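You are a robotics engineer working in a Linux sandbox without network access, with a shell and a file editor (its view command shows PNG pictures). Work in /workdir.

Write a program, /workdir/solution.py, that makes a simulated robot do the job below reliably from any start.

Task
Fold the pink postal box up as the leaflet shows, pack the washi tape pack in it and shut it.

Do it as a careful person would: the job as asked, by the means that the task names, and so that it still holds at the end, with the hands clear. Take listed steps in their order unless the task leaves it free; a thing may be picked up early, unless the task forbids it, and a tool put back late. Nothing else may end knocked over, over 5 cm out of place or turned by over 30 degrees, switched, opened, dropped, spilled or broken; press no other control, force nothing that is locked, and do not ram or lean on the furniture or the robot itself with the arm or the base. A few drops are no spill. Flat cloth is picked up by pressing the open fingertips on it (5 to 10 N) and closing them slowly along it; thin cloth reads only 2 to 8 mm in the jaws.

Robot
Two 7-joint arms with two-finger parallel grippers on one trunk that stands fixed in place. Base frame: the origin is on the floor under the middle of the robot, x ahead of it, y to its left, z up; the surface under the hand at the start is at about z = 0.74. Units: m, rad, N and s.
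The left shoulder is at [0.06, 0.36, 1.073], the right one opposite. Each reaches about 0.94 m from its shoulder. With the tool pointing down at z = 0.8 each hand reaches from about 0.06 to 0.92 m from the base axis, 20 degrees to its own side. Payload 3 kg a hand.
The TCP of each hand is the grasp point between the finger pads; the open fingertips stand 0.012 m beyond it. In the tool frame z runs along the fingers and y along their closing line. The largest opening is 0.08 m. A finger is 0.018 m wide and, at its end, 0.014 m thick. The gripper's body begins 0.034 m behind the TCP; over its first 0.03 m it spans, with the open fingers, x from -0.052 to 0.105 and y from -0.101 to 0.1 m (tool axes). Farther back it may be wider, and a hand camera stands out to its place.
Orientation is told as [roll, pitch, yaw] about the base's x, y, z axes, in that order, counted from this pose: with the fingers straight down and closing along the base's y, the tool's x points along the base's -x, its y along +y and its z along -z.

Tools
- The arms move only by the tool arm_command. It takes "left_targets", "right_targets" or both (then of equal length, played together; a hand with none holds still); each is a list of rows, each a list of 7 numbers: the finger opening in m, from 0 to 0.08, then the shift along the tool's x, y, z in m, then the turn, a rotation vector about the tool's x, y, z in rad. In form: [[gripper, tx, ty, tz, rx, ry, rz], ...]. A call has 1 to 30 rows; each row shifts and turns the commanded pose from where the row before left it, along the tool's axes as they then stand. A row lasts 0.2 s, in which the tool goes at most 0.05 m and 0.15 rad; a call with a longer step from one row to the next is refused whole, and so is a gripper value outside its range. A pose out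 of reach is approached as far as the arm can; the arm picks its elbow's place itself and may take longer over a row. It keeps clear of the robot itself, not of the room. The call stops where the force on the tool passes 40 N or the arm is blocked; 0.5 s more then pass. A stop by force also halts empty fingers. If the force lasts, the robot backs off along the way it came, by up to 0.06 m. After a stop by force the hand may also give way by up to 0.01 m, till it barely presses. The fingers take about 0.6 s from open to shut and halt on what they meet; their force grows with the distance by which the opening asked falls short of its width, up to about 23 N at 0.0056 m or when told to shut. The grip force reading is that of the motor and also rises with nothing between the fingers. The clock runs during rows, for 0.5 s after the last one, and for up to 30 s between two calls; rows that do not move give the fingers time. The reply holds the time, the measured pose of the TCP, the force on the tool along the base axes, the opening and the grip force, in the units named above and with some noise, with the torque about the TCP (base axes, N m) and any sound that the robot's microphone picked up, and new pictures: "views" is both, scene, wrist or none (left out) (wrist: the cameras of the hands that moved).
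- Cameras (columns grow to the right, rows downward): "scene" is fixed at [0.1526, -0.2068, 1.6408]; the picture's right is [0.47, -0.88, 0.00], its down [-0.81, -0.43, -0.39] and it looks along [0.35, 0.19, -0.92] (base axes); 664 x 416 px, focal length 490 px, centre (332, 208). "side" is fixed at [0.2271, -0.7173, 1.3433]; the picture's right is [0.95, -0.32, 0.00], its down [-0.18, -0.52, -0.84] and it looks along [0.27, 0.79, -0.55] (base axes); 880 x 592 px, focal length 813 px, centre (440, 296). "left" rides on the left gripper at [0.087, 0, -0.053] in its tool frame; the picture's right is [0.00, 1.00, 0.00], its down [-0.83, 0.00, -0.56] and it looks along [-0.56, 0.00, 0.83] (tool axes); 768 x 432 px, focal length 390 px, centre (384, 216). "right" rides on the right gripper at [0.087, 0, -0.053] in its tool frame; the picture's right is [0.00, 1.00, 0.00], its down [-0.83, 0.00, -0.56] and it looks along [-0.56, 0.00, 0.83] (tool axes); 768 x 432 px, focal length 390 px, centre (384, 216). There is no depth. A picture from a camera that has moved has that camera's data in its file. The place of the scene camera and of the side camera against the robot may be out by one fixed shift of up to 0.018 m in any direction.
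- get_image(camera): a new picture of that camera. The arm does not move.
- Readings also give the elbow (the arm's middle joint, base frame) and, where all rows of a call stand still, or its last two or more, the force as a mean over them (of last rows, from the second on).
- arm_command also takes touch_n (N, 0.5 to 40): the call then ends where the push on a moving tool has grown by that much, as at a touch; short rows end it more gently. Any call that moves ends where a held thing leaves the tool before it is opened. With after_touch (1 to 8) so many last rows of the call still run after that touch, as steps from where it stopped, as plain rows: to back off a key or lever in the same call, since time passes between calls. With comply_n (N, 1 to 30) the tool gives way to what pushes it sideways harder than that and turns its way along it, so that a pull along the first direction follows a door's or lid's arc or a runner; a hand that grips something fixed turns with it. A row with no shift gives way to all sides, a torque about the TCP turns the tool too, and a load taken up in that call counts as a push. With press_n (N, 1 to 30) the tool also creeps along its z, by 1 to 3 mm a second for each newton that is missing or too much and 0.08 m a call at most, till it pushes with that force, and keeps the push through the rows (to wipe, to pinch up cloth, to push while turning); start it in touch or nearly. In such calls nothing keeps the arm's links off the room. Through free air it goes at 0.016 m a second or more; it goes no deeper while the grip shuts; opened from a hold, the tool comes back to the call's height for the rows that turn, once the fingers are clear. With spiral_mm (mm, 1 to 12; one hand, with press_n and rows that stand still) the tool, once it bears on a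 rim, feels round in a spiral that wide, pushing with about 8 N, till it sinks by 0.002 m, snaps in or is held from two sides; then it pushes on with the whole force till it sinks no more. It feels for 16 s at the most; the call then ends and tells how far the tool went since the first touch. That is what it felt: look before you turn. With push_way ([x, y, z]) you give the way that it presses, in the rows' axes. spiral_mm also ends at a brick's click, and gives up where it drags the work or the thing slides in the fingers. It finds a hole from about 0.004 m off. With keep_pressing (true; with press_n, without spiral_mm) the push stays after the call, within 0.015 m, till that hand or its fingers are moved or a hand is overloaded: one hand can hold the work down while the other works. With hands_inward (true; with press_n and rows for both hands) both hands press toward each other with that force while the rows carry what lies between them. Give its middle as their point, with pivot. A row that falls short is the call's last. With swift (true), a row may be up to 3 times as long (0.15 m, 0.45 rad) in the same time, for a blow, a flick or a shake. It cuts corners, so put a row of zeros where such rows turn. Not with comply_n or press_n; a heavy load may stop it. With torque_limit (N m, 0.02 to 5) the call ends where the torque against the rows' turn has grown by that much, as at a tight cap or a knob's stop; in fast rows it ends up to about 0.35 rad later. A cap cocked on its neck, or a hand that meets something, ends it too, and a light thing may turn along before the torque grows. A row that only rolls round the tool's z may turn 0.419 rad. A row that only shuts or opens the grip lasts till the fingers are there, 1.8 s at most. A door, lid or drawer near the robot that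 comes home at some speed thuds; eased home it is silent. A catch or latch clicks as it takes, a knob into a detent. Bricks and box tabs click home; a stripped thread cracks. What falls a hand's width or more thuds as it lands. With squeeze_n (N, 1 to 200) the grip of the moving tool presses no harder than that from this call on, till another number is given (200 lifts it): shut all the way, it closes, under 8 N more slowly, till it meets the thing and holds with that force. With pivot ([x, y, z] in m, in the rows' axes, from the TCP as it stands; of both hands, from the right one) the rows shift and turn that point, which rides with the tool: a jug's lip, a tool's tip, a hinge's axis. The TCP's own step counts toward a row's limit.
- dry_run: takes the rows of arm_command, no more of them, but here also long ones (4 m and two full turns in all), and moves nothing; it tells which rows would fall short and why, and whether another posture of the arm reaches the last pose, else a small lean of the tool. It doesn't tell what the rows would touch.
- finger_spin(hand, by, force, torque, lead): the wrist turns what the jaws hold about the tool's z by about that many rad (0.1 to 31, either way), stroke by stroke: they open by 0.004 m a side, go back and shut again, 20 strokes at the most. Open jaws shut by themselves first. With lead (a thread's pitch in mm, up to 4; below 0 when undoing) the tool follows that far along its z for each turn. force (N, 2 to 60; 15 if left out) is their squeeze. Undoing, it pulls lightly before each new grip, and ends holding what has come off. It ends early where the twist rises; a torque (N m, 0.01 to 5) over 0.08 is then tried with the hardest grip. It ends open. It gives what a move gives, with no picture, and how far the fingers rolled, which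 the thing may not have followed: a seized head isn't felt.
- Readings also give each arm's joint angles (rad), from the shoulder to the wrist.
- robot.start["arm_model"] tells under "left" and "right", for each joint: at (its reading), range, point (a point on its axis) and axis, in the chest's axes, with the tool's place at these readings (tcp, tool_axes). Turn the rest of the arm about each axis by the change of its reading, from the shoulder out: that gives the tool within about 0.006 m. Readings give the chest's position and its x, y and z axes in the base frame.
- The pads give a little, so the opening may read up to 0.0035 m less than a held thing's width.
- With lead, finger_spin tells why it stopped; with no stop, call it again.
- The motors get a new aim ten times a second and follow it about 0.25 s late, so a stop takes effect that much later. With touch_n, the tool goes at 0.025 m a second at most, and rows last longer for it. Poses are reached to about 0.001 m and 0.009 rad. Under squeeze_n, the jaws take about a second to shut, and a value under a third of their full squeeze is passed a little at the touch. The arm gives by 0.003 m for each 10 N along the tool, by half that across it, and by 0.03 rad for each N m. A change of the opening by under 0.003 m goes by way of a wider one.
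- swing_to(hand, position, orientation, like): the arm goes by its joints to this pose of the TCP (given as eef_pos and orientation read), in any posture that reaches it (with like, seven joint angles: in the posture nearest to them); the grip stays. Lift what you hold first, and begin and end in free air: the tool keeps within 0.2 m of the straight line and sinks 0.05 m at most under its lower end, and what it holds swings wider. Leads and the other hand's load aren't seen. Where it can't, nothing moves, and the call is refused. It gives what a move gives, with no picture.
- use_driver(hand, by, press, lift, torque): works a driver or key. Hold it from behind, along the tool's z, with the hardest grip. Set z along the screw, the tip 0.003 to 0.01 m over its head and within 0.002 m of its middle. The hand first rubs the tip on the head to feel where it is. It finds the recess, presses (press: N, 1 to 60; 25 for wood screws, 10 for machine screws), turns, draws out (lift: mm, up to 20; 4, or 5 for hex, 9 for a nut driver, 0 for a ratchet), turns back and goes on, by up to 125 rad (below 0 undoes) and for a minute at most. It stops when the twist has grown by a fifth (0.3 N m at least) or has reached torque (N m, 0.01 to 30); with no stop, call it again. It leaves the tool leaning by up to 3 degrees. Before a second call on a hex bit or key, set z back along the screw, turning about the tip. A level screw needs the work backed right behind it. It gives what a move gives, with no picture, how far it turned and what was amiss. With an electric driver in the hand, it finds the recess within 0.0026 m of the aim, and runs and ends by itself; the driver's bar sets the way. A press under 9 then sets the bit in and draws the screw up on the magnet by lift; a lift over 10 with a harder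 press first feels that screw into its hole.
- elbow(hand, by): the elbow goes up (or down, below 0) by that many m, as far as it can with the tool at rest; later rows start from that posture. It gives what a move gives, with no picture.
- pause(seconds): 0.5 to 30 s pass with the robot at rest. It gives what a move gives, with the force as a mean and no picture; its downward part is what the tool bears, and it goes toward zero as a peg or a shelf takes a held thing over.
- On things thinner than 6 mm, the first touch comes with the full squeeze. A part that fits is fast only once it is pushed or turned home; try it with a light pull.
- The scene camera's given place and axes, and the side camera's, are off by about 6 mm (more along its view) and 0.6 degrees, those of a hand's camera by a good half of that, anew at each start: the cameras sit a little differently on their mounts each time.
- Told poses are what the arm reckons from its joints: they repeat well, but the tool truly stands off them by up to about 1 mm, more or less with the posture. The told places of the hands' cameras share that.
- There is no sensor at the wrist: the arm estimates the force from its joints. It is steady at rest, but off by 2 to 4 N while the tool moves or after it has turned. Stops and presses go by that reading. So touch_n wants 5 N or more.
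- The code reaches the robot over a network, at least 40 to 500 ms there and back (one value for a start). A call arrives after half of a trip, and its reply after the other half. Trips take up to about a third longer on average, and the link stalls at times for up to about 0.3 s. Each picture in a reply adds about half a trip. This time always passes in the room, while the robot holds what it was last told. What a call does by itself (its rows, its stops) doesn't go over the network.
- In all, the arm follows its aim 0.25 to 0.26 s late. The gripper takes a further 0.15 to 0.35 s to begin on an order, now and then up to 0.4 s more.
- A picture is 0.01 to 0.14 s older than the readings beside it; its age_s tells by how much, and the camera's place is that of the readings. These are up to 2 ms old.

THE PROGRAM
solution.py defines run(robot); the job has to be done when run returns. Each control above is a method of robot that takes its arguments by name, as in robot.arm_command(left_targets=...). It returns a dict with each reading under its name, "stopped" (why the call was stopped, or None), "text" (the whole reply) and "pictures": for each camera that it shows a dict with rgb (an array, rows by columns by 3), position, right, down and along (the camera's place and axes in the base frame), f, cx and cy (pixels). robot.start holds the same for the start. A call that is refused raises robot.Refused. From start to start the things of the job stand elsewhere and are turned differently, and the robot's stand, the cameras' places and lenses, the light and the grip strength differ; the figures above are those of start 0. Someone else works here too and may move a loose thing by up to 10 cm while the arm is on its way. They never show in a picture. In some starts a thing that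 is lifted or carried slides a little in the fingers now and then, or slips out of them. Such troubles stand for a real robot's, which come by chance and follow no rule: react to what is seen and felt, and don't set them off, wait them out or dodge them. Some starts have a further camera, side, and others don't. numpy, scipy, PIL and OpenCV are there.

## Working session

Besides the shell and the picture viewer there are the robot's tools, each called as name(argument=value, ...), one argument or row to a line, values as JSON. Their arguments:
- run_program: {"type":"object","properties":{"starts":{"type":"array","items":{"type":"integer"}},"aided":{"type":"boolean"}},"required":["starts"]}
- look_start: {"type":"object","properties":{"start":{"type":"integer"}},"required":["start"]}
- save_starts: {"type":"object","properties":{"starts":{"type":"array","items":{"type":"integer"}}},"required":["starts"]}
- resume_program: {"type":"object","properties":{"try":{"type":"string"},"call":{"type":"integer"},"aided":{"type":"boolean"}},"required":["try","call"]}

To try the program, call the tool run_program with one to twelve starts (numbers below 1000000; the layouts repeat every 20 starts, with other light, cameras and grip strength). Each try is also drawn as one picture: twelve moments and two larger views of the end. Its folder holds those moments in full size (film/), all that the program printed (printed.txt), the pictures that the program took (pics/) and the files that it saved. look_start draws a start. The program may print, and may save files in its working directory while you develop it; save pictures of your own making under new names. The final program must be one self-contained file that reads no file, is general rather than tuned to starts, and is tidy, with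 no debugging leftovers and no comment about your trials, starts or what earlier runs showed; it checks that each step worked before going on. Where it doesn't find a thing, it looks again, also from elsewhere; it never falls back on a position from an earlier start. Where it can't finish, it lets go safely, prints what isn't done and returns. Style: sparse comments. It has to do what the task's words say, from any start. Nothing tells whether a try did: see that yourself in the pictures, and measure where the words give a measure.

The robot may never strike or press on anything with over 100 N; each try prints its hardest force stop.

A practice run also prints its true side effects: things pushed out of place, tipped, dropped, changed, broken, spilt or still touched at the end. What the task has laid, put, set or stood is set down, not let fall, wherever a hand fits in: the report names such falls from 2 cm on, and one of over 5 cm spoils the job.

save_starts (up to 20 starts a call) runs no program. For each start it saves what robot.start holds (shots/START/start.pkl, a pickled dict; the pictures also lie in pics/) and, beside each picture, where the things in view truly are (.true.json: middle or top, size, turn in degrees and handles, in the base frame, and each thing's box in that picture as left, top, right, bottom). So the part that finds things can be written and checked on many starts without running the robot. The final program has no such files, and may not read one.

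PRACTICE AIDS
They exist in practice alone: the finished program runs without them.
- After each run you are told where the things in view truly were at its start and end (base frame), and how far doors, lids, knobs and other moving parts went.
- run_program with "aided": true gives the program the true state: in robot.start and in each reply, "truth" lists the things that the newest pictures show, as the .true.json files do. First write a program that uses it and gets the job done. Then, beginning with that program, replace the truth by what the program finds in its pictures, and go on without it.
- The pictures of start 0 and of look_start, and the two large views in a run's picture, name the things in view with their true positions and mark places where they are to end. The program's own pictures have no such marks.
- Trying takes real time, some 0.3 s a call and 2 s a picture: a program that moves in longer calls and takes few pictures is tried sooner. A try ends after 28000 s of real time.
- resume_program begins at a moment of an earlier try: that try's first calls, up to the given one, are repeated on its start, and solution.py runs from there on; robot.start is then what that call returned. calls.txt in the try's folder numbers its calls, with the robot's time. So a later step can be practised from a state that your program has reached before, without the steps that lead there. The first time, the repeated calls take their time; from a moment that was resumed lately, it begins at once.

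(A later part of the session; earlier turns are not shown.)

```bash
cd /workdir && sed -n 1,330p src/d_job.py
```

```text
# The job

def flap(name, slope, along):
    """A frame on the crease of a wing or the tuck flap, x along the flat flap, for a lid at that slope."""
    lid = folded(back=84, lid=slope - 84)['lid']
    if name == 'tuck':
        return lid @ shift(along, 206, 1) @ turn(Z, 90)
    return lid @ shift(82.5 * SIDE[name], 101.4 + along, 1) @ turn(Z, 90 - 90 * SIDE[name])


def hook(crease, length, angle, s, slack=0):
    """One pad under the flap's edge and the other fingertip on its face."""
    lean = 35 - .35 * angle
    gap = (15 * cos(lean + angle) + 1.8) / sin(lean + angle)
    edge = length * cos(angle), 0, length * sin(angle)
    return crease @ tool(edge, -90 * s, lean, 0, (0, s * (.9 - gap / 2), -15)), gap + slack


def poke(crease, angle, s, radius=31):
    """The outer fingertip behind the raised flap."""
    spot = radius * cos(angle) + sin(angle), 0, radius * sin(angle) - cos(angle)
    return crease @ tool(spot, -90 * s, np.interp(angle, [80, 120], [10, 0]), 0, (0, -9 * s, 0)), 18


def on_edge(h, u, v=-53.5, lean=22):
    """A pinch on the front wall from above, leaning toward the hand's own side."""
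    return tool((u * SIDE[h], v, 28), 90 - 90 * SIDE[h], lean, 90 - 90 * SIDE[h])


class Job(Eyes):
    def __init__(self, robot):
        super().__init__(robot)
        self.holder = self.grasp = self.resting = None

    def work(self):
        def fold(name, do, low, **aims):
            crease = next(iter(aims))
            return f'folding the {name}', do, lambda: low < self.angles[crease] < 125, aims

        def ear(h, end):
            return fold(f'{h} {end} ear in', lambda: self.fold_ear(h, end), 68, **{f'{h} {end} ear': 87})

        def side(h):
            aims = {f'{h} {part}': 90 for part in ('wall', 'rim', 'lining')} | {'back': 84}
            return f'locking the {h} side wall', lambda: self.fold_side(h), lambda: h in self.locked, aims

        def wing(h):
            return fold(f'{h} lid wing', lambda: self.fold_wing(h), 76, **{f'{h} wing': 95, 'lid': -70})

        steps = [
            ('finding the box and the pack', self.survey, lambda: self.pack is not None, {}),
            ('moving the pack aside', self.clear_pack, self.pack_is_aside, {}),
            fold('front wall', self.fold_front, 72, front=88),
            fold('back wall', self.fold_back, 68, back=82, lid=-60),
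            ear(R, 'back'), ear(R, 'front'), ear(L, 'back'), ear(L, 'front'), side(L), side(R), wing(R), wing(L),
            ('packing the washi tape', self.pack_tape, self.pack_is_in, {}),
            fold('tuck flap and the lid up', self.raise_lid, -35, lid=-4, tuck=60, back=89),
            ('shutting the lid', self.shut_lid, lambda: self.slope() > 177, {'lid': 90, 'tuck': 90, 'back': 90}),
        ]
        for number, step in enumerate(steps):
            if not self.attempt(*step):
                raise Unfinished(', '.join(name for name, *_ in steps[number:]))

    def attempt(self, name, do, done, aims):
        """Does a step and checks it; after trouble, lets go and looks before trying again."""
        troubles = 0
        for _ in range(10):
            try:
                if troubles:
                    self.withdraw()
                else:
                    do()
                if troubles or aims:
                    self.review(aims, aside=(0, 0, 30, -25)[troubles % 4])
                if done():
                    return True
                print(f'{name}: not done yet')
                troubles = 0
            except Trouble as trouble:
                print(f'{name}: {trouble}')
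                troubles += 1
        return False

    def review(self, aims, aside):
        hands = [h for h in SIDE if h != self.holder]
        self.view(*hands, aside=aside, low='tuck' in aims and not aside)
        if self.edge is not None:
            self.look(*hands, **aims)

    def slope(self):
        return self.angles['back'] + self.angles['lid']

    # Holding the box

    def spot(self, x, nearest, farthest, yaw=-90, inset=275):
        """A place for the box: near x, within those distances of the table's edge, and clear of its end."""
        y = min(-40, self.end - inset)
        return lying(np.clip(x, self.edge + nearest, self.edge + farthest), y, yaw)

    def hover(self, h, pose):
        """Goes to a pose over the box and looks, until the box is where the hand expects it."""
        for _ in range(4):
            self.swing(h, pose)
            expected = self.aimed(h)
            self.look(L, R)
            if norm((self.aimed(h) - expected)[:3, 3]) < 15:
                return
        raise Trouble("the box doesn't stay where it is")

    def hold(self, h, grasp, place):
        """Holds the box by a wall at that place, with the other hand looking on."""
        if self.holder != h or not np.allclose(grasp, self.grasp):
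            self.release()
            self.view(OTHER[h])
            self.hover(h, up(130) @ grasp)
            self.fly(h, (up(60) @ grasp, 40), up(30) @ grasp, grasp, step=25)
            self.seize(h, .8, 10)
            self.holder, self.grasp, self.resting = h, grasp, self.box @ grasp
        self.carry(place)
        self.view(OTHER[h])
        self.look(OTHER[h])
        if norm((self.aimed(h) - grasp)[:3, 3]) > 12:
            raise Trouble('the box has slid in the fingers')

    def carry(self, place):
        h, way = self.holder, inv(self.box) @ place
        if norm(way[:3, 3]) > 12 or abs(yaw_of(way)) > 4:
            grasp = self.aimed(h)
            self.go(h, up(4) @ grasp, way @ up(4) @ grasp, way @ grasp, step=20, swivel=.08)
            self.box, self.resting = place, place @ grasp

    def release(self):
        h, self.holder = self.holder, None
        if h:
            self.grip(h, 30)
            self.rise(h)

    def withdraw(self):
        """Sets down what is held, lets go and takes both hands up."""
        self.held.clear()
        for h in sorted(SIDE, key=lambda hand: hand == self.holder):
            self.resync(h)
            here = self.aimed(h)
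            if h == self.holder:
                if here[2, 3] > 34:
                    self.go(h, inv(self.box) @ self.resting, step=15)
                self.release()
                continue
            if self.opening[h] == 0 and self.width(h) > 30:
                self.go(h, up(10 - here[2, 3]) @ here, step=5, touch_n=10)
            if self.width(h) > .5:
                self.grip(h, max(self.opening[h], self.width(h) + 12))
            if here[2, 3] < 190:
                with suppress(OutOfReach):
                    self.fly(h, self.aimed(h) @ up(-50), step=15)
                self.rise(h, max(45, 200 - self.aimed(h)[2, 3]))

    # The pack

    def lift_pack(self):
        """Takes the pack across its middle with the left hand; returns that grasp."""
        def grasp():
            return inv(self.box) @ tool(self.pack[:3, 3] + 10 * Z, wrap(yaw_of(self.pack) - 105, 180) + 105)

        self.grip(L, 75)
        for _ in range(4):
            self.swing(L, up(150) @ grasp())
            self.find_pack()
            if norm((self.aimed(L) - grasp())[:2, 3]) < 15:
                break
        self.fly(L, up(40) @ grasp(), grasp(), step=30)
        self.seize(L, 36, 50)
        self.check_pack()
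        return grasp()

    def check_pack(self):
        middle = frame(put(self.box, self.aimed(L)[:3, 3] - 10 * Z))
        pack = spot_pack(self.snap(L), middle, 20)
        if pack is None or norm((pack - middle)[:3, 3]) > 13:
            raise Trouble("the pack isn't held by its middle")

    def set_pack(self, pose):
        self.go(L, pose, step=4)
        self.grip(L, 52)
        self.fly(L, up(150) @ pose)
        self.find_pack()

    def siding(self):
        y = self.end - 52
        return min(self.edge + 340, 60 + np.sqrt(775 ** 2 - (360 - y) ** 2)), y

    def pack_is_aside(self):
        return norm(self.pack[:2, 3] - self.siding()) < 20 and abs(wrap(yaw_of(self.pack), 180)) < 20

    def clear_pack(self):
        self.park(R)
        grasp = self.lift_pack()
        goal = inv(self.box) @ tool((*self.siding(), TABLE + 9.5), 180)
        self.fly(L, up(14) @ grasp, up(14) @ goal, step=25)
        self.set_pack(goal)

    def pack_is_in(self):
        corners = put(inv(self.box) @ self.pack, [(u, v, 0) for u in (-62, 62) for v in (-22, 22)])
        return (np.abs(corners[:, :2]) < (88, 56)).all()

    def pack_tape(self):
        self.find_pack()
        x, y = self.box[:2, 3]
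        if y > self.pack[1, 3] - 205:
            self.hold(R, on_edge(R, 55), lying(x, self.pack[1, 3] - 230, -90))
        self.release()
        self.view(R)
        grasp = self.lift_pack()
        goal = tool((0, -1, 12), 180)
        self.fly(L, up(14) @ grasp, shift(-200, 0, 12) @ goal, step=25)
        self.look(R)
        self.check_pack()
        self.fly(L, up(52) @ self.aimed(L), up(60) @ goal, up(8) @ goal, step=25)
        self.set_pack(goal)

    # The flat blank

    def slide(self, goal):
        """Cages the flat blank between two fingertips in opposite corners and slides it toward the goal."""
        def pin(h, box, corner, z, slack=6):
            camera = -160 * SIDE[h]
            c, s = abs(cos(camera - yaw_of(box))), abs(sin(camera - yaw_of(box)))
            spot = put(box, (*corner * (137 + slack + 8.6 * c + 13 * s, 52 + slack + 8.6 * s + 13 * c), z))
            x, y, _ = spot - self.chains[h].points[0]
            lean = (np.clip(np.hypot(x, y), 305, 785) - np.hypot(x, y)) / 3.8
            return inv(self.box) @ tool(spot + abs(lean) / 4 * Z, camera, lean, atan(y, x))

        def stage(t, angle):
            middle = put(self.box, 30 * Y) + (put(goal, 30 * Y) - put(self.box, 30 * Y)) * min(1, 1.5 * t)
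            return lying(*middle[:2], yaw_of(self.box) + angle * t) @ shift(0, -30)

        wanted, distance, choices = wrap(yaw_of(goal) - yaw_of(self.box)), norm((goal - self.box)[:3, 3]), []
        for corner in np.array([(-1, 1), (-1, -1), (1, 1), (1, -1)]):
            bearing = wrap(yaw_of(self.box) + atan(*corner[::-1] * (67, 152)) - 90)
            if abs(bearing) < 85:
                angle, lean = np.clip(bearing + wanted, -85, 85) - bearing, 0
                for t in np.linspace(0, 1, 11):
                    axes = [pin(h, stage(t, angle), -SIDE[h] * corner, 0)[:3, 2] for h in SIDE]
                    lean = max(lean, *[atan(norm(axis[:2]), -axis[2]) for axis in axes])
                    gain = t * (abs(angle) + distance / 4 + 10) - .1 * corner.prod() * wanted
                    choices += [(gain - lean / 2 - 20 * max(0, lean - 8), angle, t, corner)] * int(t > .15)
        _, angle, end, corner = max(choices, key=lambda choice: choice[0])
        corners = {L: corner, R: -corner}
        for h in SIDE:
            self.grip(h, 0)
        self.swing(R, pin(R, self.box, corners[R], 140))
        self.hover(L, pin(L, self.box, corners[L], 140))
        self.play({h: [pin(h, self.box, corners[h], z) for z in (30, 4)] for h in SIDE}, step=25, free=SIDE)
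        level = {h: self.feel(h) + .8 for h in SIDE}
        if max(level.values()) > 2.3:
            raise Trouble('a fingertip has landed on the card')
        height = dict(level)
        legs = int(np.ceil(end * (1.5 * distance + 3 * abs(angle)) / 45))
        for leg in range(legs + 1):
            stages = [stage(end * max(0, leg - part) / legs, angle) for part in (.67, .33, 0)]
            self.play({h: [pin(h, box, corners[h], height[h], 2) for box in stages] for h in SIDE}, step=8, free=SIDE)
            for h in SIDE:
                height[h] = level[h] + np.clip(.6 * (self.aimed(h) - self.actual(h))[2, 3], -.6, .6)
        self.box = stage(end, angle)
        for h in SIDE:
            self.rise(h)

    def feel(self, h, height=4):
        """How much higher than thought the table is under the hand."""
        above = self.aimed(h)
        if self.aim[h][0, 3] < self.edge + 5:
            return .3
        self.go(h, up(-height - 1.5) @ above, step=.4, touch_n=7)
        level = max(-1.2, height + (self.actual(h) - above)[2, 3])
        self.fly(h, above)
        return level

    def bring_to_edge(self):
        """Slides the blank until its front wall overhangs the table, so that a finger gets under it."""
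        for _ in range(7):
            self.view(L, R)
            self.look(L, R)
            goal = self.spot(0, 76, 76)
            overhang = self.edge - put(self.box, (-40, -100.5, 0))[0]
            askew = abs(wrap(yaw_of(self.box) + 90))
            if 14 < overhang - askew / 2 < 34 and askew < 10 and abs((self.box - goal)[1, 3]) < 40:
                return
            try:
                self.slide(goal if askew < 55 else self.spot(490, 70, 145, inset=310))
            except Trouble as trouble:
                print(f'sliding the blank: {trouble}')
                self.withdraw()
        raise Trouble("the blank doesn't come to the table's edge")

    # Folding: every crease is taken well past square, as the card springs back

    def fold_front(self):
        def finger(angle, radius):
            toe = -40, -53.5 - radius * cos(angle), .7 + radius * sin(angle)
            return tool(toe, 90, np.interp(angle, [0, 60], [25, 30]), -90, 8.7 * X)

        if self.angles['front'] < 20:
            self.bring_to_edge()
        thumb = tool((10, 38, 2), -90, 38, 90, -8.7 * X)
        self.grip(R, 80)
        self.hover(R, up(130) @ thumb)
        self.fly(R, up(25) @ thumb, up(3) @ thumb)
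        self.press(R, 16, 5, push_way=(-self.aim[R][2, :3]).tolist(), keep_pressing=True)
        self.look(L)
        if norm((self.aimed(R) - thumb)[:3, 3]) > 10:
            raise Trouble('the blank has moved')
        start = finger(-10 if self.angles['front'] < 20 else 12, 54)
        self.grip(L, 30)
        self.swing(L, shift(-90, 0, 150) @ start)
        self.fly(L, up(50) @ start, shift(0, -4, 16) @ start, start, step=20)
        if self.angles['front'] < 20:
            self.go(L, *[finger(*at) for at in ((-10, 45), (-7, 41.5), (-1, 39.5), (6, 39), (13, 39))], step=3)
        self.go(L, *[finger(angle, 38) for angle in (*range(22, 143, 10), 147, 147, 147)], step=8)
        self.wait(10)
        self.fly(L, *[finger(angle, 38) for angle in range(132, 50, -15)], shift(-10, -10, 50) @ finger(57, 38),
                 self.within_reach(L, shift(-130, 0, 110) @ finger(57, 38)))
        self.rise(R)

    def fold_back(self):
        """The left hand lifts the blank by its front wall; the right takes a wing and pleats the back wall up."""
        def fork(p, slope, outward, dip, gap):
            return frame(p) @ turn(X, slope) @ turn(Z, -outward) @ turn(X, dip - 90) @ tool(
                (0, 0, 0), 0, at=(0, 1 - gap / 2, 0))

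        def wing(height, slope, back=0, lid=0):
```

```bash
cd /workdir && sed -n 322,520p src/d_job.py; cat dev/build.py dev/wrap.py dev/brief.sh dev/last.sh
```

```text
        self.rise(R)

    def fold_back(self):
        """The left hand lifts the blank by its front wall; the right takes a wing and pleats the back wall up."""
        def fork(p, slope, outward, dip, gap):
            return frame(p) @ turn(X, slope) @ turn(Z, -outward) @ turn(X, dip - 90) @ tool(
                (0, 0, 0), 0, at=(0, 1 - gap / 2, 0))

        def wing(height, slope, back=0, lid=0):
            return put(up(height) @ turn(X, slope, FRONT_CREASE) @ folded(back=back, lid=lid)['lid'], (102, 166, 1))

        def pleat(backs, most=90):
            ways = {L: [], R: []}
            for back in backs:
                height = np.interp(back, [20, 60], [20, 0])
                slope = np.interp(back, [4, 10, 40, 65], [18, 17, 7, 0])
                lid = min(most, np.interp(back, [4, 10, 20, 40, 65, 90, 110, 160], [6, 22, 28, 28, 8, -28, -55, -117]))
                ways[L].append(up(height) @ turn(X, np.interp(back, [60, 110], [0, 12]), FRONT_CREASE) @ grasp)
                ways[R].append(fork(wing(height, slope, back, lid), slope + back + lid, 25, 0, 2))
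            self.play(ways)

        self.hold(L, on_edge(L, -18, lean=11), self.spot(370, 80, 140, -92))
        grasp, sag = self.aimed(L), -21.4
        v = wing(110, sag)[1]
        self.swing(R, fork((140, v, 170), -15, 90, 54, 70))
        self.play({L: [up(110) @ turn(X, sag / 2, FRONT_CREASE) @ grasp],
                   R: [(fork((140, v, 60), -15, 90, 54, 70), 70)]}, free=[R])
        self.go(R, *[fork((u, v, 13), -15, 90, 54, 70) for u in (135, 108)], step=10)
        parts = np.linspace(0, 1, 13)[1:]
        self.play({L: [up(110 - 90 * t) @ turn(X, sag / 2 * (1 - t), FRONT_CREASE) @ grasp for t in parts],
                   R: [fork(wing(110 - 90 * t, sag + (18 - sag) * t, 4 * t, 6 * t) - 18 * (1 - t) * Z,
                            43 * t - 15, 90 - 65 * t, 54 - 50 * t, 70) for t in parts]})
        self.go(R, *[(fork(wing(20, 18, 4, 6), 28, 25, 0, gap), gap) for gap in (55, 40, 25, 12, 5)], step=8)
        self.seize(R, .6, 5)
        pleat([7, *range(10, 111, 10), *np.linspace(120, 158, 6)])
        self.wait(30)
        pleat(np.linspace(150, 90, 7), -55)
        self.go(L, grasp)
        self.grip(R, 50)
        self.fly(R, shift(60) @ self.aimed(R), shift(60, 0, 80) @ self.aimed(R))

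    def hold_for(self, h, inset=350):
        if h == L and self.holder != R:
            self.release()
            self.view(L)
            self.find_pack()
            if not self.pack_is_aside():
                self.clear_pack()
        yaw, inset = {L: (-90, inset), R: (-70, 275)}[h]
        self.hold(OTHER[h], on_edge(OTHER[h], 55), self.spot(430, 105, 190, yaw, inset))

    def fold_ear(self, h, end):
        s, e = SIDE[h], 1 if end == 'back' else -1

        def finger(angle, off=0):
            normal = np.array([s * sin(angle), e * cos(angle), 0])
            lean = s * (27 - angle / 30), 5 + 3 * normal[1] if e > 0 else 6 * normal[1]
            radius = np.interp(angle, [0, 90], [41, 33]) + off / 2
            spot = s * (88.4 + radius * cos(angle)), e * (54 - radius * sin(angle)), 14 + angle / 50
            camera = -90 + s * (e > 0) * np.interp(angle, [60, 150], [18, 0])
            return tool(spot + normal * (np.abs(normal) @ (12, 8.6, 0) + 1 + off), camera, norm(lean), atan(*lean[::-1]))

        self.hold_for(h)
        start = finger(0, 19 + 6 * e)
        self.swing(h, up(90) @ start @ up(-70))
        self.fly(h, (start @ up(-70), 0))
        self.go(h, start, *[finger(angle) for angle in (*range(0, 90, 15), *np.linspace(90, 152, 6))])
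        self.wait(3)
        self.fly(h, *[finger(angle) for angle in np.linspace(132, 60, 5)], finger(60) @ up(-70),
                 up(70) @ finger(60) @ up(-70))

    def fold_side(self, h):
        s, holder = SIDE[h], OTHER[h]

        def finger(u, z, lean, gap=0, depth=13):
            return tool((s * u, -15, z), -90, lean, 90 - 90 * s, (0, s * (gap / 2 + depth), 0)), gap

        def under(roll):
            u, z = 279 * cos(roll) - 188, 279 * sin(roll)
            return finger(u + np.sqrt(97 ** 2 - (54 - z) ** 2) - 7.5, 26, 32)

        def rolled(roll):
            return turn(Y, -s * roll, (-188 * s, 0, 0)) @ grasp

        self.hold_for(h)
        grasp = self.aimed(holder)
        self.swing(h, finger(215, 170, 33)[0])
        # Tilting the box lets the finger under the wall, which then rides up on it.
        self.play({holder: [rolled(8)], h: [finger(215, 70, 33)]}, free=[h])
        self.go(h, finger(205, 24, 32), finger(179, 24, 32), step=12)
        self.play({holder: [rolled(roll) for roll in range(7, -1, -1)], h: [under(roll) for roll in range(7, -1, -1)]})
        self.go(h, *[finger(83.2 + 97 * cos(a), 97 * sin(a) - 28, 32) for a in range(38, 75, 6)])
        self.go(h, finger(103, 71, 29), finger(97, 77, 25), finger(91, 82, 21))
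        self.go(h, *[finger(88 - 40 * sin(a), 52 + 34 * cos(a), 20 - a / 10) for a in range(10, 61, 10)])
        # The fingers straddle the doubled wall, squeeze it and press its tabs home.
        self.go(h, *[finger(62, z, 13, gap, 0) for z, gap in ((66, 10), (65, 25), (65, 40), *[(64, 54)] * 3)])
        self.go(h, *[finger(62, z, lean, gap, 0) for z, lean, gap in (
            (58, 13, 54), (53, 13, 54), (51, 13, 48), (49, 13, 42), (48, 12, 36), (47, 12, 36), (36, 9, 36),
            (19, 0, 36), (12, 0, 36))], step=6)
        heard = self.go(h, *[finger(92.5 - gap, 12, 0, gap, 0) for gap in (30, 24, 18, 13, 7.3, 7.3, 7.3)])
        for u, gap in ((85, 7.6), (85.8, 6), (84.2, 7.6), (86.6, 6), (85, 9), (86, 3)):
            if 'click' not in heard:
                heard += self.go(h, finger(u, 7, 0, gap, 0))
                heard += self.go(h, *[finger(u, -6, 0, gap, 0)] * 8, step=.7, touch_n=36)
        self.go(h, finger(85, 9, 0, 7.6, 0))
        self.grip(h, 20)
        self.fly(h, finger(78, 90, 0, 20, 0), finger(130, 160, 0, 20, 0))
        if 'click' in heard:
            self.locked.add(h)

    def fold_wing(self, h):
        def crease(angle=0, low=85, high=130):
            return flap(h, np.interp(angle, [low, high], [12, -19]), 60)

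        s = SIDE[h]
        self.hold_for(h, 270)
        start, opening = hook(crease(), 44, 0, s, 40)
        self.swing(h, up(110) @ start)
        self.fly(h, (up(70) @ start, opening))
        self.go(h, start, *[hook(crease(), 39.5, 0, s, slack) for slack in (40, 25, 12, 4)], step=20)
        self.go(h, *[hook(crease(), 39.5, angle, s) for angle in np.linspace(0, 66, 8)])
        self.go(h, *[poke(crease(angle), angle, s, 19 + angle / 10) for angle in np.linspace(80, 110, 4)])
        self.go(h, *[poke(crease(angle), angle, s) for angle in np.linspace(120, 162, 6)])
        self.wait(5)
        self.go(h, *[poke(crease(angle, 105, 140), angle, s) for angle in np.linspace(150, 80, 6)])
        self.fly(h, up(60) @ self.aimed(h), shift(40 * s, 0, 100) @ self.aimed(h))

    def raise_lid(self):
        """Takes the tuck flap, squares the back wall through the lid, folds the flap and pulls the lid upright."""
        def by_flap(slope, tuck, push=5):
            edge = 26 * cos(tuck), 0, 26 * sin(tuck)
            return shift(0, -push) @ flap('tuck', slope, -45) @ tool(edge, 90, 90 - tuck)

        def scoop(slope, radius=130, gap=64):
            return tool((-45, 57 + radius * cos(slope), 49 + radius * sin(slope)), 180, 30, 90, (0, gap / 2, 0)), gap

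        yaw = np.interp(self.edge, [325, 510], [-75, -42])
        self.hold(R, tool((88.3, -33, 32), -90, 20, -90), self.spot(400, 110, 135, yaw, 205))
        self.swing(L, up(110) @ scoop(3, 160)[0])
        self.fly(L, (up(70) @ scoop(3, 160)[0], 64), scoop(3, 160))
        self.go(L, scoop(4, 145), scoop(6), scoop(15), scoop(25), scoop(35, gap=40), scoop(45, gap=24),
                (by_flap(50, 10, 0), 12), step=15)
        self.seize(L, .6, 5)
        self.go(L, *[by_flap(50 - 30 * t, 10 + 70 * t, 0) for t in np.linspace(0, 1, 7)])
        self.go(L, by_flap(20, 80, 16), by_flap(20, 80, 16), step=4)
        self.go(L, *[by_flap(20, tuck) for tuck in np.linspace(85, 122, 6)])
        self.wait(2)
        self.go(L, *[by_flap(slope, 142 - slope) for slope in np.linspace(26, 106, 11)])
        self.wait(8)
        self.go(L, *[by_flap(slope, 142 - slope) for slope in (99, 92, 86)])
        self.grip(L, 30)
        self.fly(L, self.aimed(L) @ up(-30), shift(-100, 0, 20) @ self.aimed(L) @ up(-40))
        self.release()

    def shut_lid(self):
        def astride(slope, tuck=132, radius=22):
            """One fingertip on the tuck flap and the other as far down the lid."""
            spot = put(folded(back=90, lid=slope - 90, tuck=tuck)['tuck'], (0, 206 + radius, 0))
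            gap = radius * sin(tuck) / cos(24) + np.interp(tuck, [60, 100], [20, 1.6])
            return tool(spot, 0, slope - 114, -90, (0, gap / 2, 0)) @ flip, gap

        def on_lid(slope, lean, gap):
            spot = put(folded(back=90, lid=slope - 90)['lid'], (0, 184, 0))
            return tool(spot, 0, lean, -90, (0, -gap / 2, 0)) @ flip, gap

        h = L if norm(put(self.box, 215 * Y)[:2] - self.chains[L].points[0, :2]) < 790 else R
        flip = turn(Z, 180 * (h == L))
        slope, tuck = self.slope(), self.angles['tuck']
        if slope < 158:
            start = astride(slope, tuck - 25, 27)
            self.rise(h, 135)
            self.hover(h, up(110) @ start[0])
            self.fly(h, start)
            self.go(h, *[astride(slope + 4 * t, tuck + (132 - tuck) * t, 27 - 5 * t) for t in np.linspace(0, 1, 7)])
            # Held past square, the flap comes down behind the front wall, and its spring then keeps the lid shut.
            self.go(h, *[up(np.interp(angle, [92, 115, 135, 155], [0, 3, 3, 0])) @ astride(angle)[0]
                         for angle in (*np.linspace(slope + 8, 155, 10), 159, 163)])
            self.go(h, *[on_lid(*stop) for stop in ((163, 42, 22), (163, 35, 26), (164, 28, 31), (165, 21, 40),
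                                                    (167, 13, 52), (170, 6, 56), (175, 3, 56), (180, 3, 56))])
        else:
            self.hover(h, up(130) @ on_lid(slope, 3, 56)[0])
            self.fly(h, on_lid(slope - 8, 3, 56))
            self.go(h, on_lid(181, 3, 56), step=4)
        self.wait(5 if slope < 158 else 30)
        self.fly(h, up(10) @ self.aimed(h), up(130) @ self.aimed(h))


def run(robot):
    job = Job(robot)
    try:
        job.work()
        print('The box is folded, packed and shut.')
    except Unfinished as rest:
        try:
            job.withdraw()
        except Trouble as trouble:
            print(f'letting go: {trouble}')
        print(f'Not done: {rest}.')
"""python dev/build.py [final] [stub] [halt] [last=NAME] [from=RUNDIR:N:NAME]"""
import sys,os,re
os.chdir('/workdir'); A=dict((a.split('=',1)+[1])[:2] for a in sys.argv[1:])
s=''.join(open('src/'+f).read() for f in ('a_geo.py','b_arms.py','c_eyes.py',*['c_stub.py']*('stub' in A),'d_job.py'))
if 'final' in A: s=''.join(l for l in s.splitlines(True) if 'SCORES' not in l)
if 'final' not in A:
    first,state=[],None
    if 'from' in A:
        d,n,name=A['from'].split(':'); first=[name]; state=open(f'runs/{d}/state{n}.pkl','rb').read()
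    s+=open('dev/wrap.py').read()+re.search(r'ARM=.*\n',open('dev/base3.py').read())[0]+f"FIRST={first!r}; STATE={state!r}; LAST={A.get('last')!r}; HALT={'halt' in A}\n"
    if 'extra' in A: s+=open('dev/'+A['extra']+'.py').read()
open('solution.py','w').write(s); compile(s,'solution.py','exec')


# ---- development wrapper
import json, pickle, sys, time
LONG = {'front wall': 'front', 'back wall': 'back', 'tuck flap': 'tuck', 'lid': 'lid'}
for _s in SIDE:
    LONG.update({f'{_s} front ear': f'{_s} front ear', f'{_s} back ear': f'{_s} back ear', f'{_s} outer wall': f'{_s} wall', f'{_s} wall top': f'{_s} rim', f'{_s} inner wall': f'{_s} lining', f'{_s} lid wing': f'{_s} wing'})
def short(n): return n if ' ' not in n else n[0] + {'wall': 'O', 'rim': 'T', 'lining': 'I', 'wing': 'w', 'front ear': 'fe', 'back ear': 'be'}[n.split(' ', 1)[1]]
def fm(v, d=0): return '[' + ' '.join(f'{x + 0:.{d}f}' for x in np.round(v, d)) + ']'
class Tap:
    def __init__(s, robot, dev): s._r = robot; s._d = dev; s.start = robot.start; s.Refused = robot.Refused
    def __getattr__(s, k):
        def f(**kw):
            r = getattr(s._r, k)(**kw); s._d.saw(k, kw, r); return r
        return f
class Dev(Job):
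    def __init__(s, robot):
        s.T = {}; s.true = {}; s.shown = {}; s.n = 0; s.looks = []; s.logf = open('log.txt', 'w'); LOGF.append(s.logf); s.peak = {}
        tap = Tap(robot, s); s.note(robot.start)
        if 'arm_model' not in robot.start:
            tap.start = dict(robot.pause(seconds=.5), arm_model=ARM)
        super().__init__(tap)
    def log(s, *a): print(*a, file=s.logf, flush=True)
    def note(s, r):
        for t in r.get('truth') or []:
            s.T[t['name']] = t
            k = LONG.get(t['name'][16:])
            if k: s.true[k] = t['now']
    def saw(s, k, kw, r):
        s.n += 1; s.note(r)
        if k == 'get_image':
            c = kw['camera']
            if c != 'side' and r['pictures'][c]: s.shots[c] = dict({a: b for a, b in r['pictures'][c].items() if a != 'rgb'}, n=s.n)
            return
        f = sys._getframe(3)
        while f.f_code.co_name in ('call', 'play', 'go', 'fly', 'grip', 'seize', 'press', 'wait', 'swing', 'park', 'around'): f = f.f_back
        s.reply = r
        o = f"  {s.n}:{r['t']:.0f} {f.f_code.co_name}+{f.f_lineno - f.f_code.co_firstlineno}" + ('' if k == 'arm_command' else ' ' + k)
        for h in SIDE:
            if h + '_targets' in kw or (k == 'pause'):
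                o += f" {h[0]}{fm(s.actual(h)[:3, 3], int(s.actual(h)[2, 3] < 4))} e{fm((s.actual(h) - s.aimed(h))[:3, 3], 1)} F{fm(s.box[:3, :3].T @ r[h + '_force'])} g{s.width(h):.1f}"
        b = s.T.get('pink postal box')
        if b: o += f" |{fm(put(inv(s.box), np.array(b['centre']) * 1000))} {wrap(b['yaw'] - yaw_of(s.box)):.0f}/{b['tilt']}"
        for n, a in s.true.items():
            if abs(a - s.shown.get(n, 0)) >= 2: o += f' {short(n)}={a:.0f}'; s.shown[n] = a
        known = ("stops so far", 't:', 'left_', 'right_', 'chest', 'left joints allow', 'right joints allow')
        o += ''.join(' !!' + l[:110] for l in r['text'].split('\n') if not l.startswith(known) and (k != 'swing_to' or r['stopped']))
        notes = {a: b for a, b in r.get('notes', {}).items() if a[1] != 'f' or a.endswith('table') or b > 25}
        if notes: o += ' {' + ' '.join(f'{a}={b:.0f}' for a, b in notes.items()) + '}'
        s.log(o)
    def snap(s, *hands):
        s.shots = {}
        out = super().snap(*hands)
        f = sys._getframe(1)
        s.looks.append(dict(n=s.n, shots=s.shots, by=f.f_code.co_name, aims=f.f_locals.get('aims'), box=s.box, angles=dict(s.angles), pack=s.pack, T=dict(s.T), true=dict(s.true), locked=set(s.locked), step=getattr(s, 'step', ''),
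                            mounts={k: v.copy() for k, v in s.mounts.items()}, edge=s.edge, end=s.end, reply={k: v for k, v in s.reply.items() if k not in ('pictures', 'truth')}))
        pickle.dump(s.looks, open('looks.pkl', 'wb'))
        return out
    def report(s, box, angles):
        while SCORES:
            r = SCORES.pop(0)
            if not isinstance(r, tuple): s.log(f'  {s.n} PACK {r:.2f}'); continue
            share, sh, _ = r; d = inv(box) @ sh.box
            o = f'  {s.n} LOOK {share:.2f} moved{fm([*d[:2, 3], yaw_of(d)], 1)}' + ''.join(f' {short(n)}={a:.0f}' for n, a in sh.angles.items() if abs(a - angles[n]) > 3)
            if b := s.T.get('pink postal box'):
                d = inv(lying(b['centre'][0] * 1000, b['centre'][1] * 1000, b['yaw'])) @ sh.box
                o += f' ERR{fm([*d[:2, 3], yaw_of(d)], 1)}' + ''.join(f' {short(n)}={sh.angles[n]:.0f}({a:.0f})' for n, a in s.true.items() if abs(a - sh.angles[n]) > (3 if n in ('lid', 'back') else 7))
            s.log(o)
    def look(s, *hands, **aims):
        old = s.box, s.angles
        try: super().look(*hands, **aims)
        finally: s.report(*old)
    def find_pack(s):
        try: super().find_pack()
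        finally: s.report(s.box, s.angles)
    def attempt(s, name, do, done, aims):
        if FIRST and not name.startswith(FIRST[0]): return True
        FIRST.clear(); s.step = name
        s.log('STEP', name, s.n, repr(dict(box=[round(float(x), 1) for x in (*s.box[:2, 3], yaw_of(s.box))], edge=s.edge and round(s.edge), end=s.end and round(s.end), holder=s.holder, locked=s.locked)))
        pickle.dump({k: v for k, v in vars(s).items() if k in KEEP}, open(f'state{s.n}.pkl', 'wb'))
        def did():
            try: do()
            except Trouble as e:
                s.log('TROUBLE', str(e)[:150])
                if 'side' in s.robot.start.get('pictures', {}) or 1:
                    try: s.robot.get_image(camera='side')
                    except Exception: pass
                if HALT: raise SystemExit
                raise
        ok = super().attempt(name, did, done, aims)
        if LAST and name.startswith(LAST): raise SystemExit
        return ok
KEEP = ('box', 'angles', 'pack', 'locked', 'edge', 'end', 'holder', 'grasp', 'resting', 'level', 'aim', 'doubt', 'held', 'opening', 'mounts', 'true', 'T', 'n')
_Job = Job
def run(robot):
    job = Dev(robot)
    if STATE: vars(job).update(pickle.loads(STATE))
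    try: job.work(); job.log('DONE')
    except SystemExit: pass
    except Unfinished as e:
        job.log('UNFINISHED', str(e)[:60])
        try: job.withdraw()
        except Trouble: pass
def print(*a, file=None, _p=print, **k):
    if file: _p(*a, file=file, **k)
    else: _p('SAID', *[str(x)[:170] for x in a], file=LOGF[0], flush=True)
LOGF = []
cd /workdir; date +%T; for d in $(ls -d runs/*/ | tail -${1:-1}); do echo == $d; grep -B${2:-2} "SAID\|UNFIN\|DONE" $d/log.txt | cut -c1-260; grep STEP $d/log.txt | tail -1; grep -A12 Traceback $d/printed.txt | tail -5; done
cd /workdir; date +%T; for d in $(ls -d runs/*/ | tail -${1:-1}); do echo == $d $(ls $d/pics | grep -v json | grep -v ^000 | tr '\n' ' '); cat $d/log.txt | tail -${2:-200}; done
```

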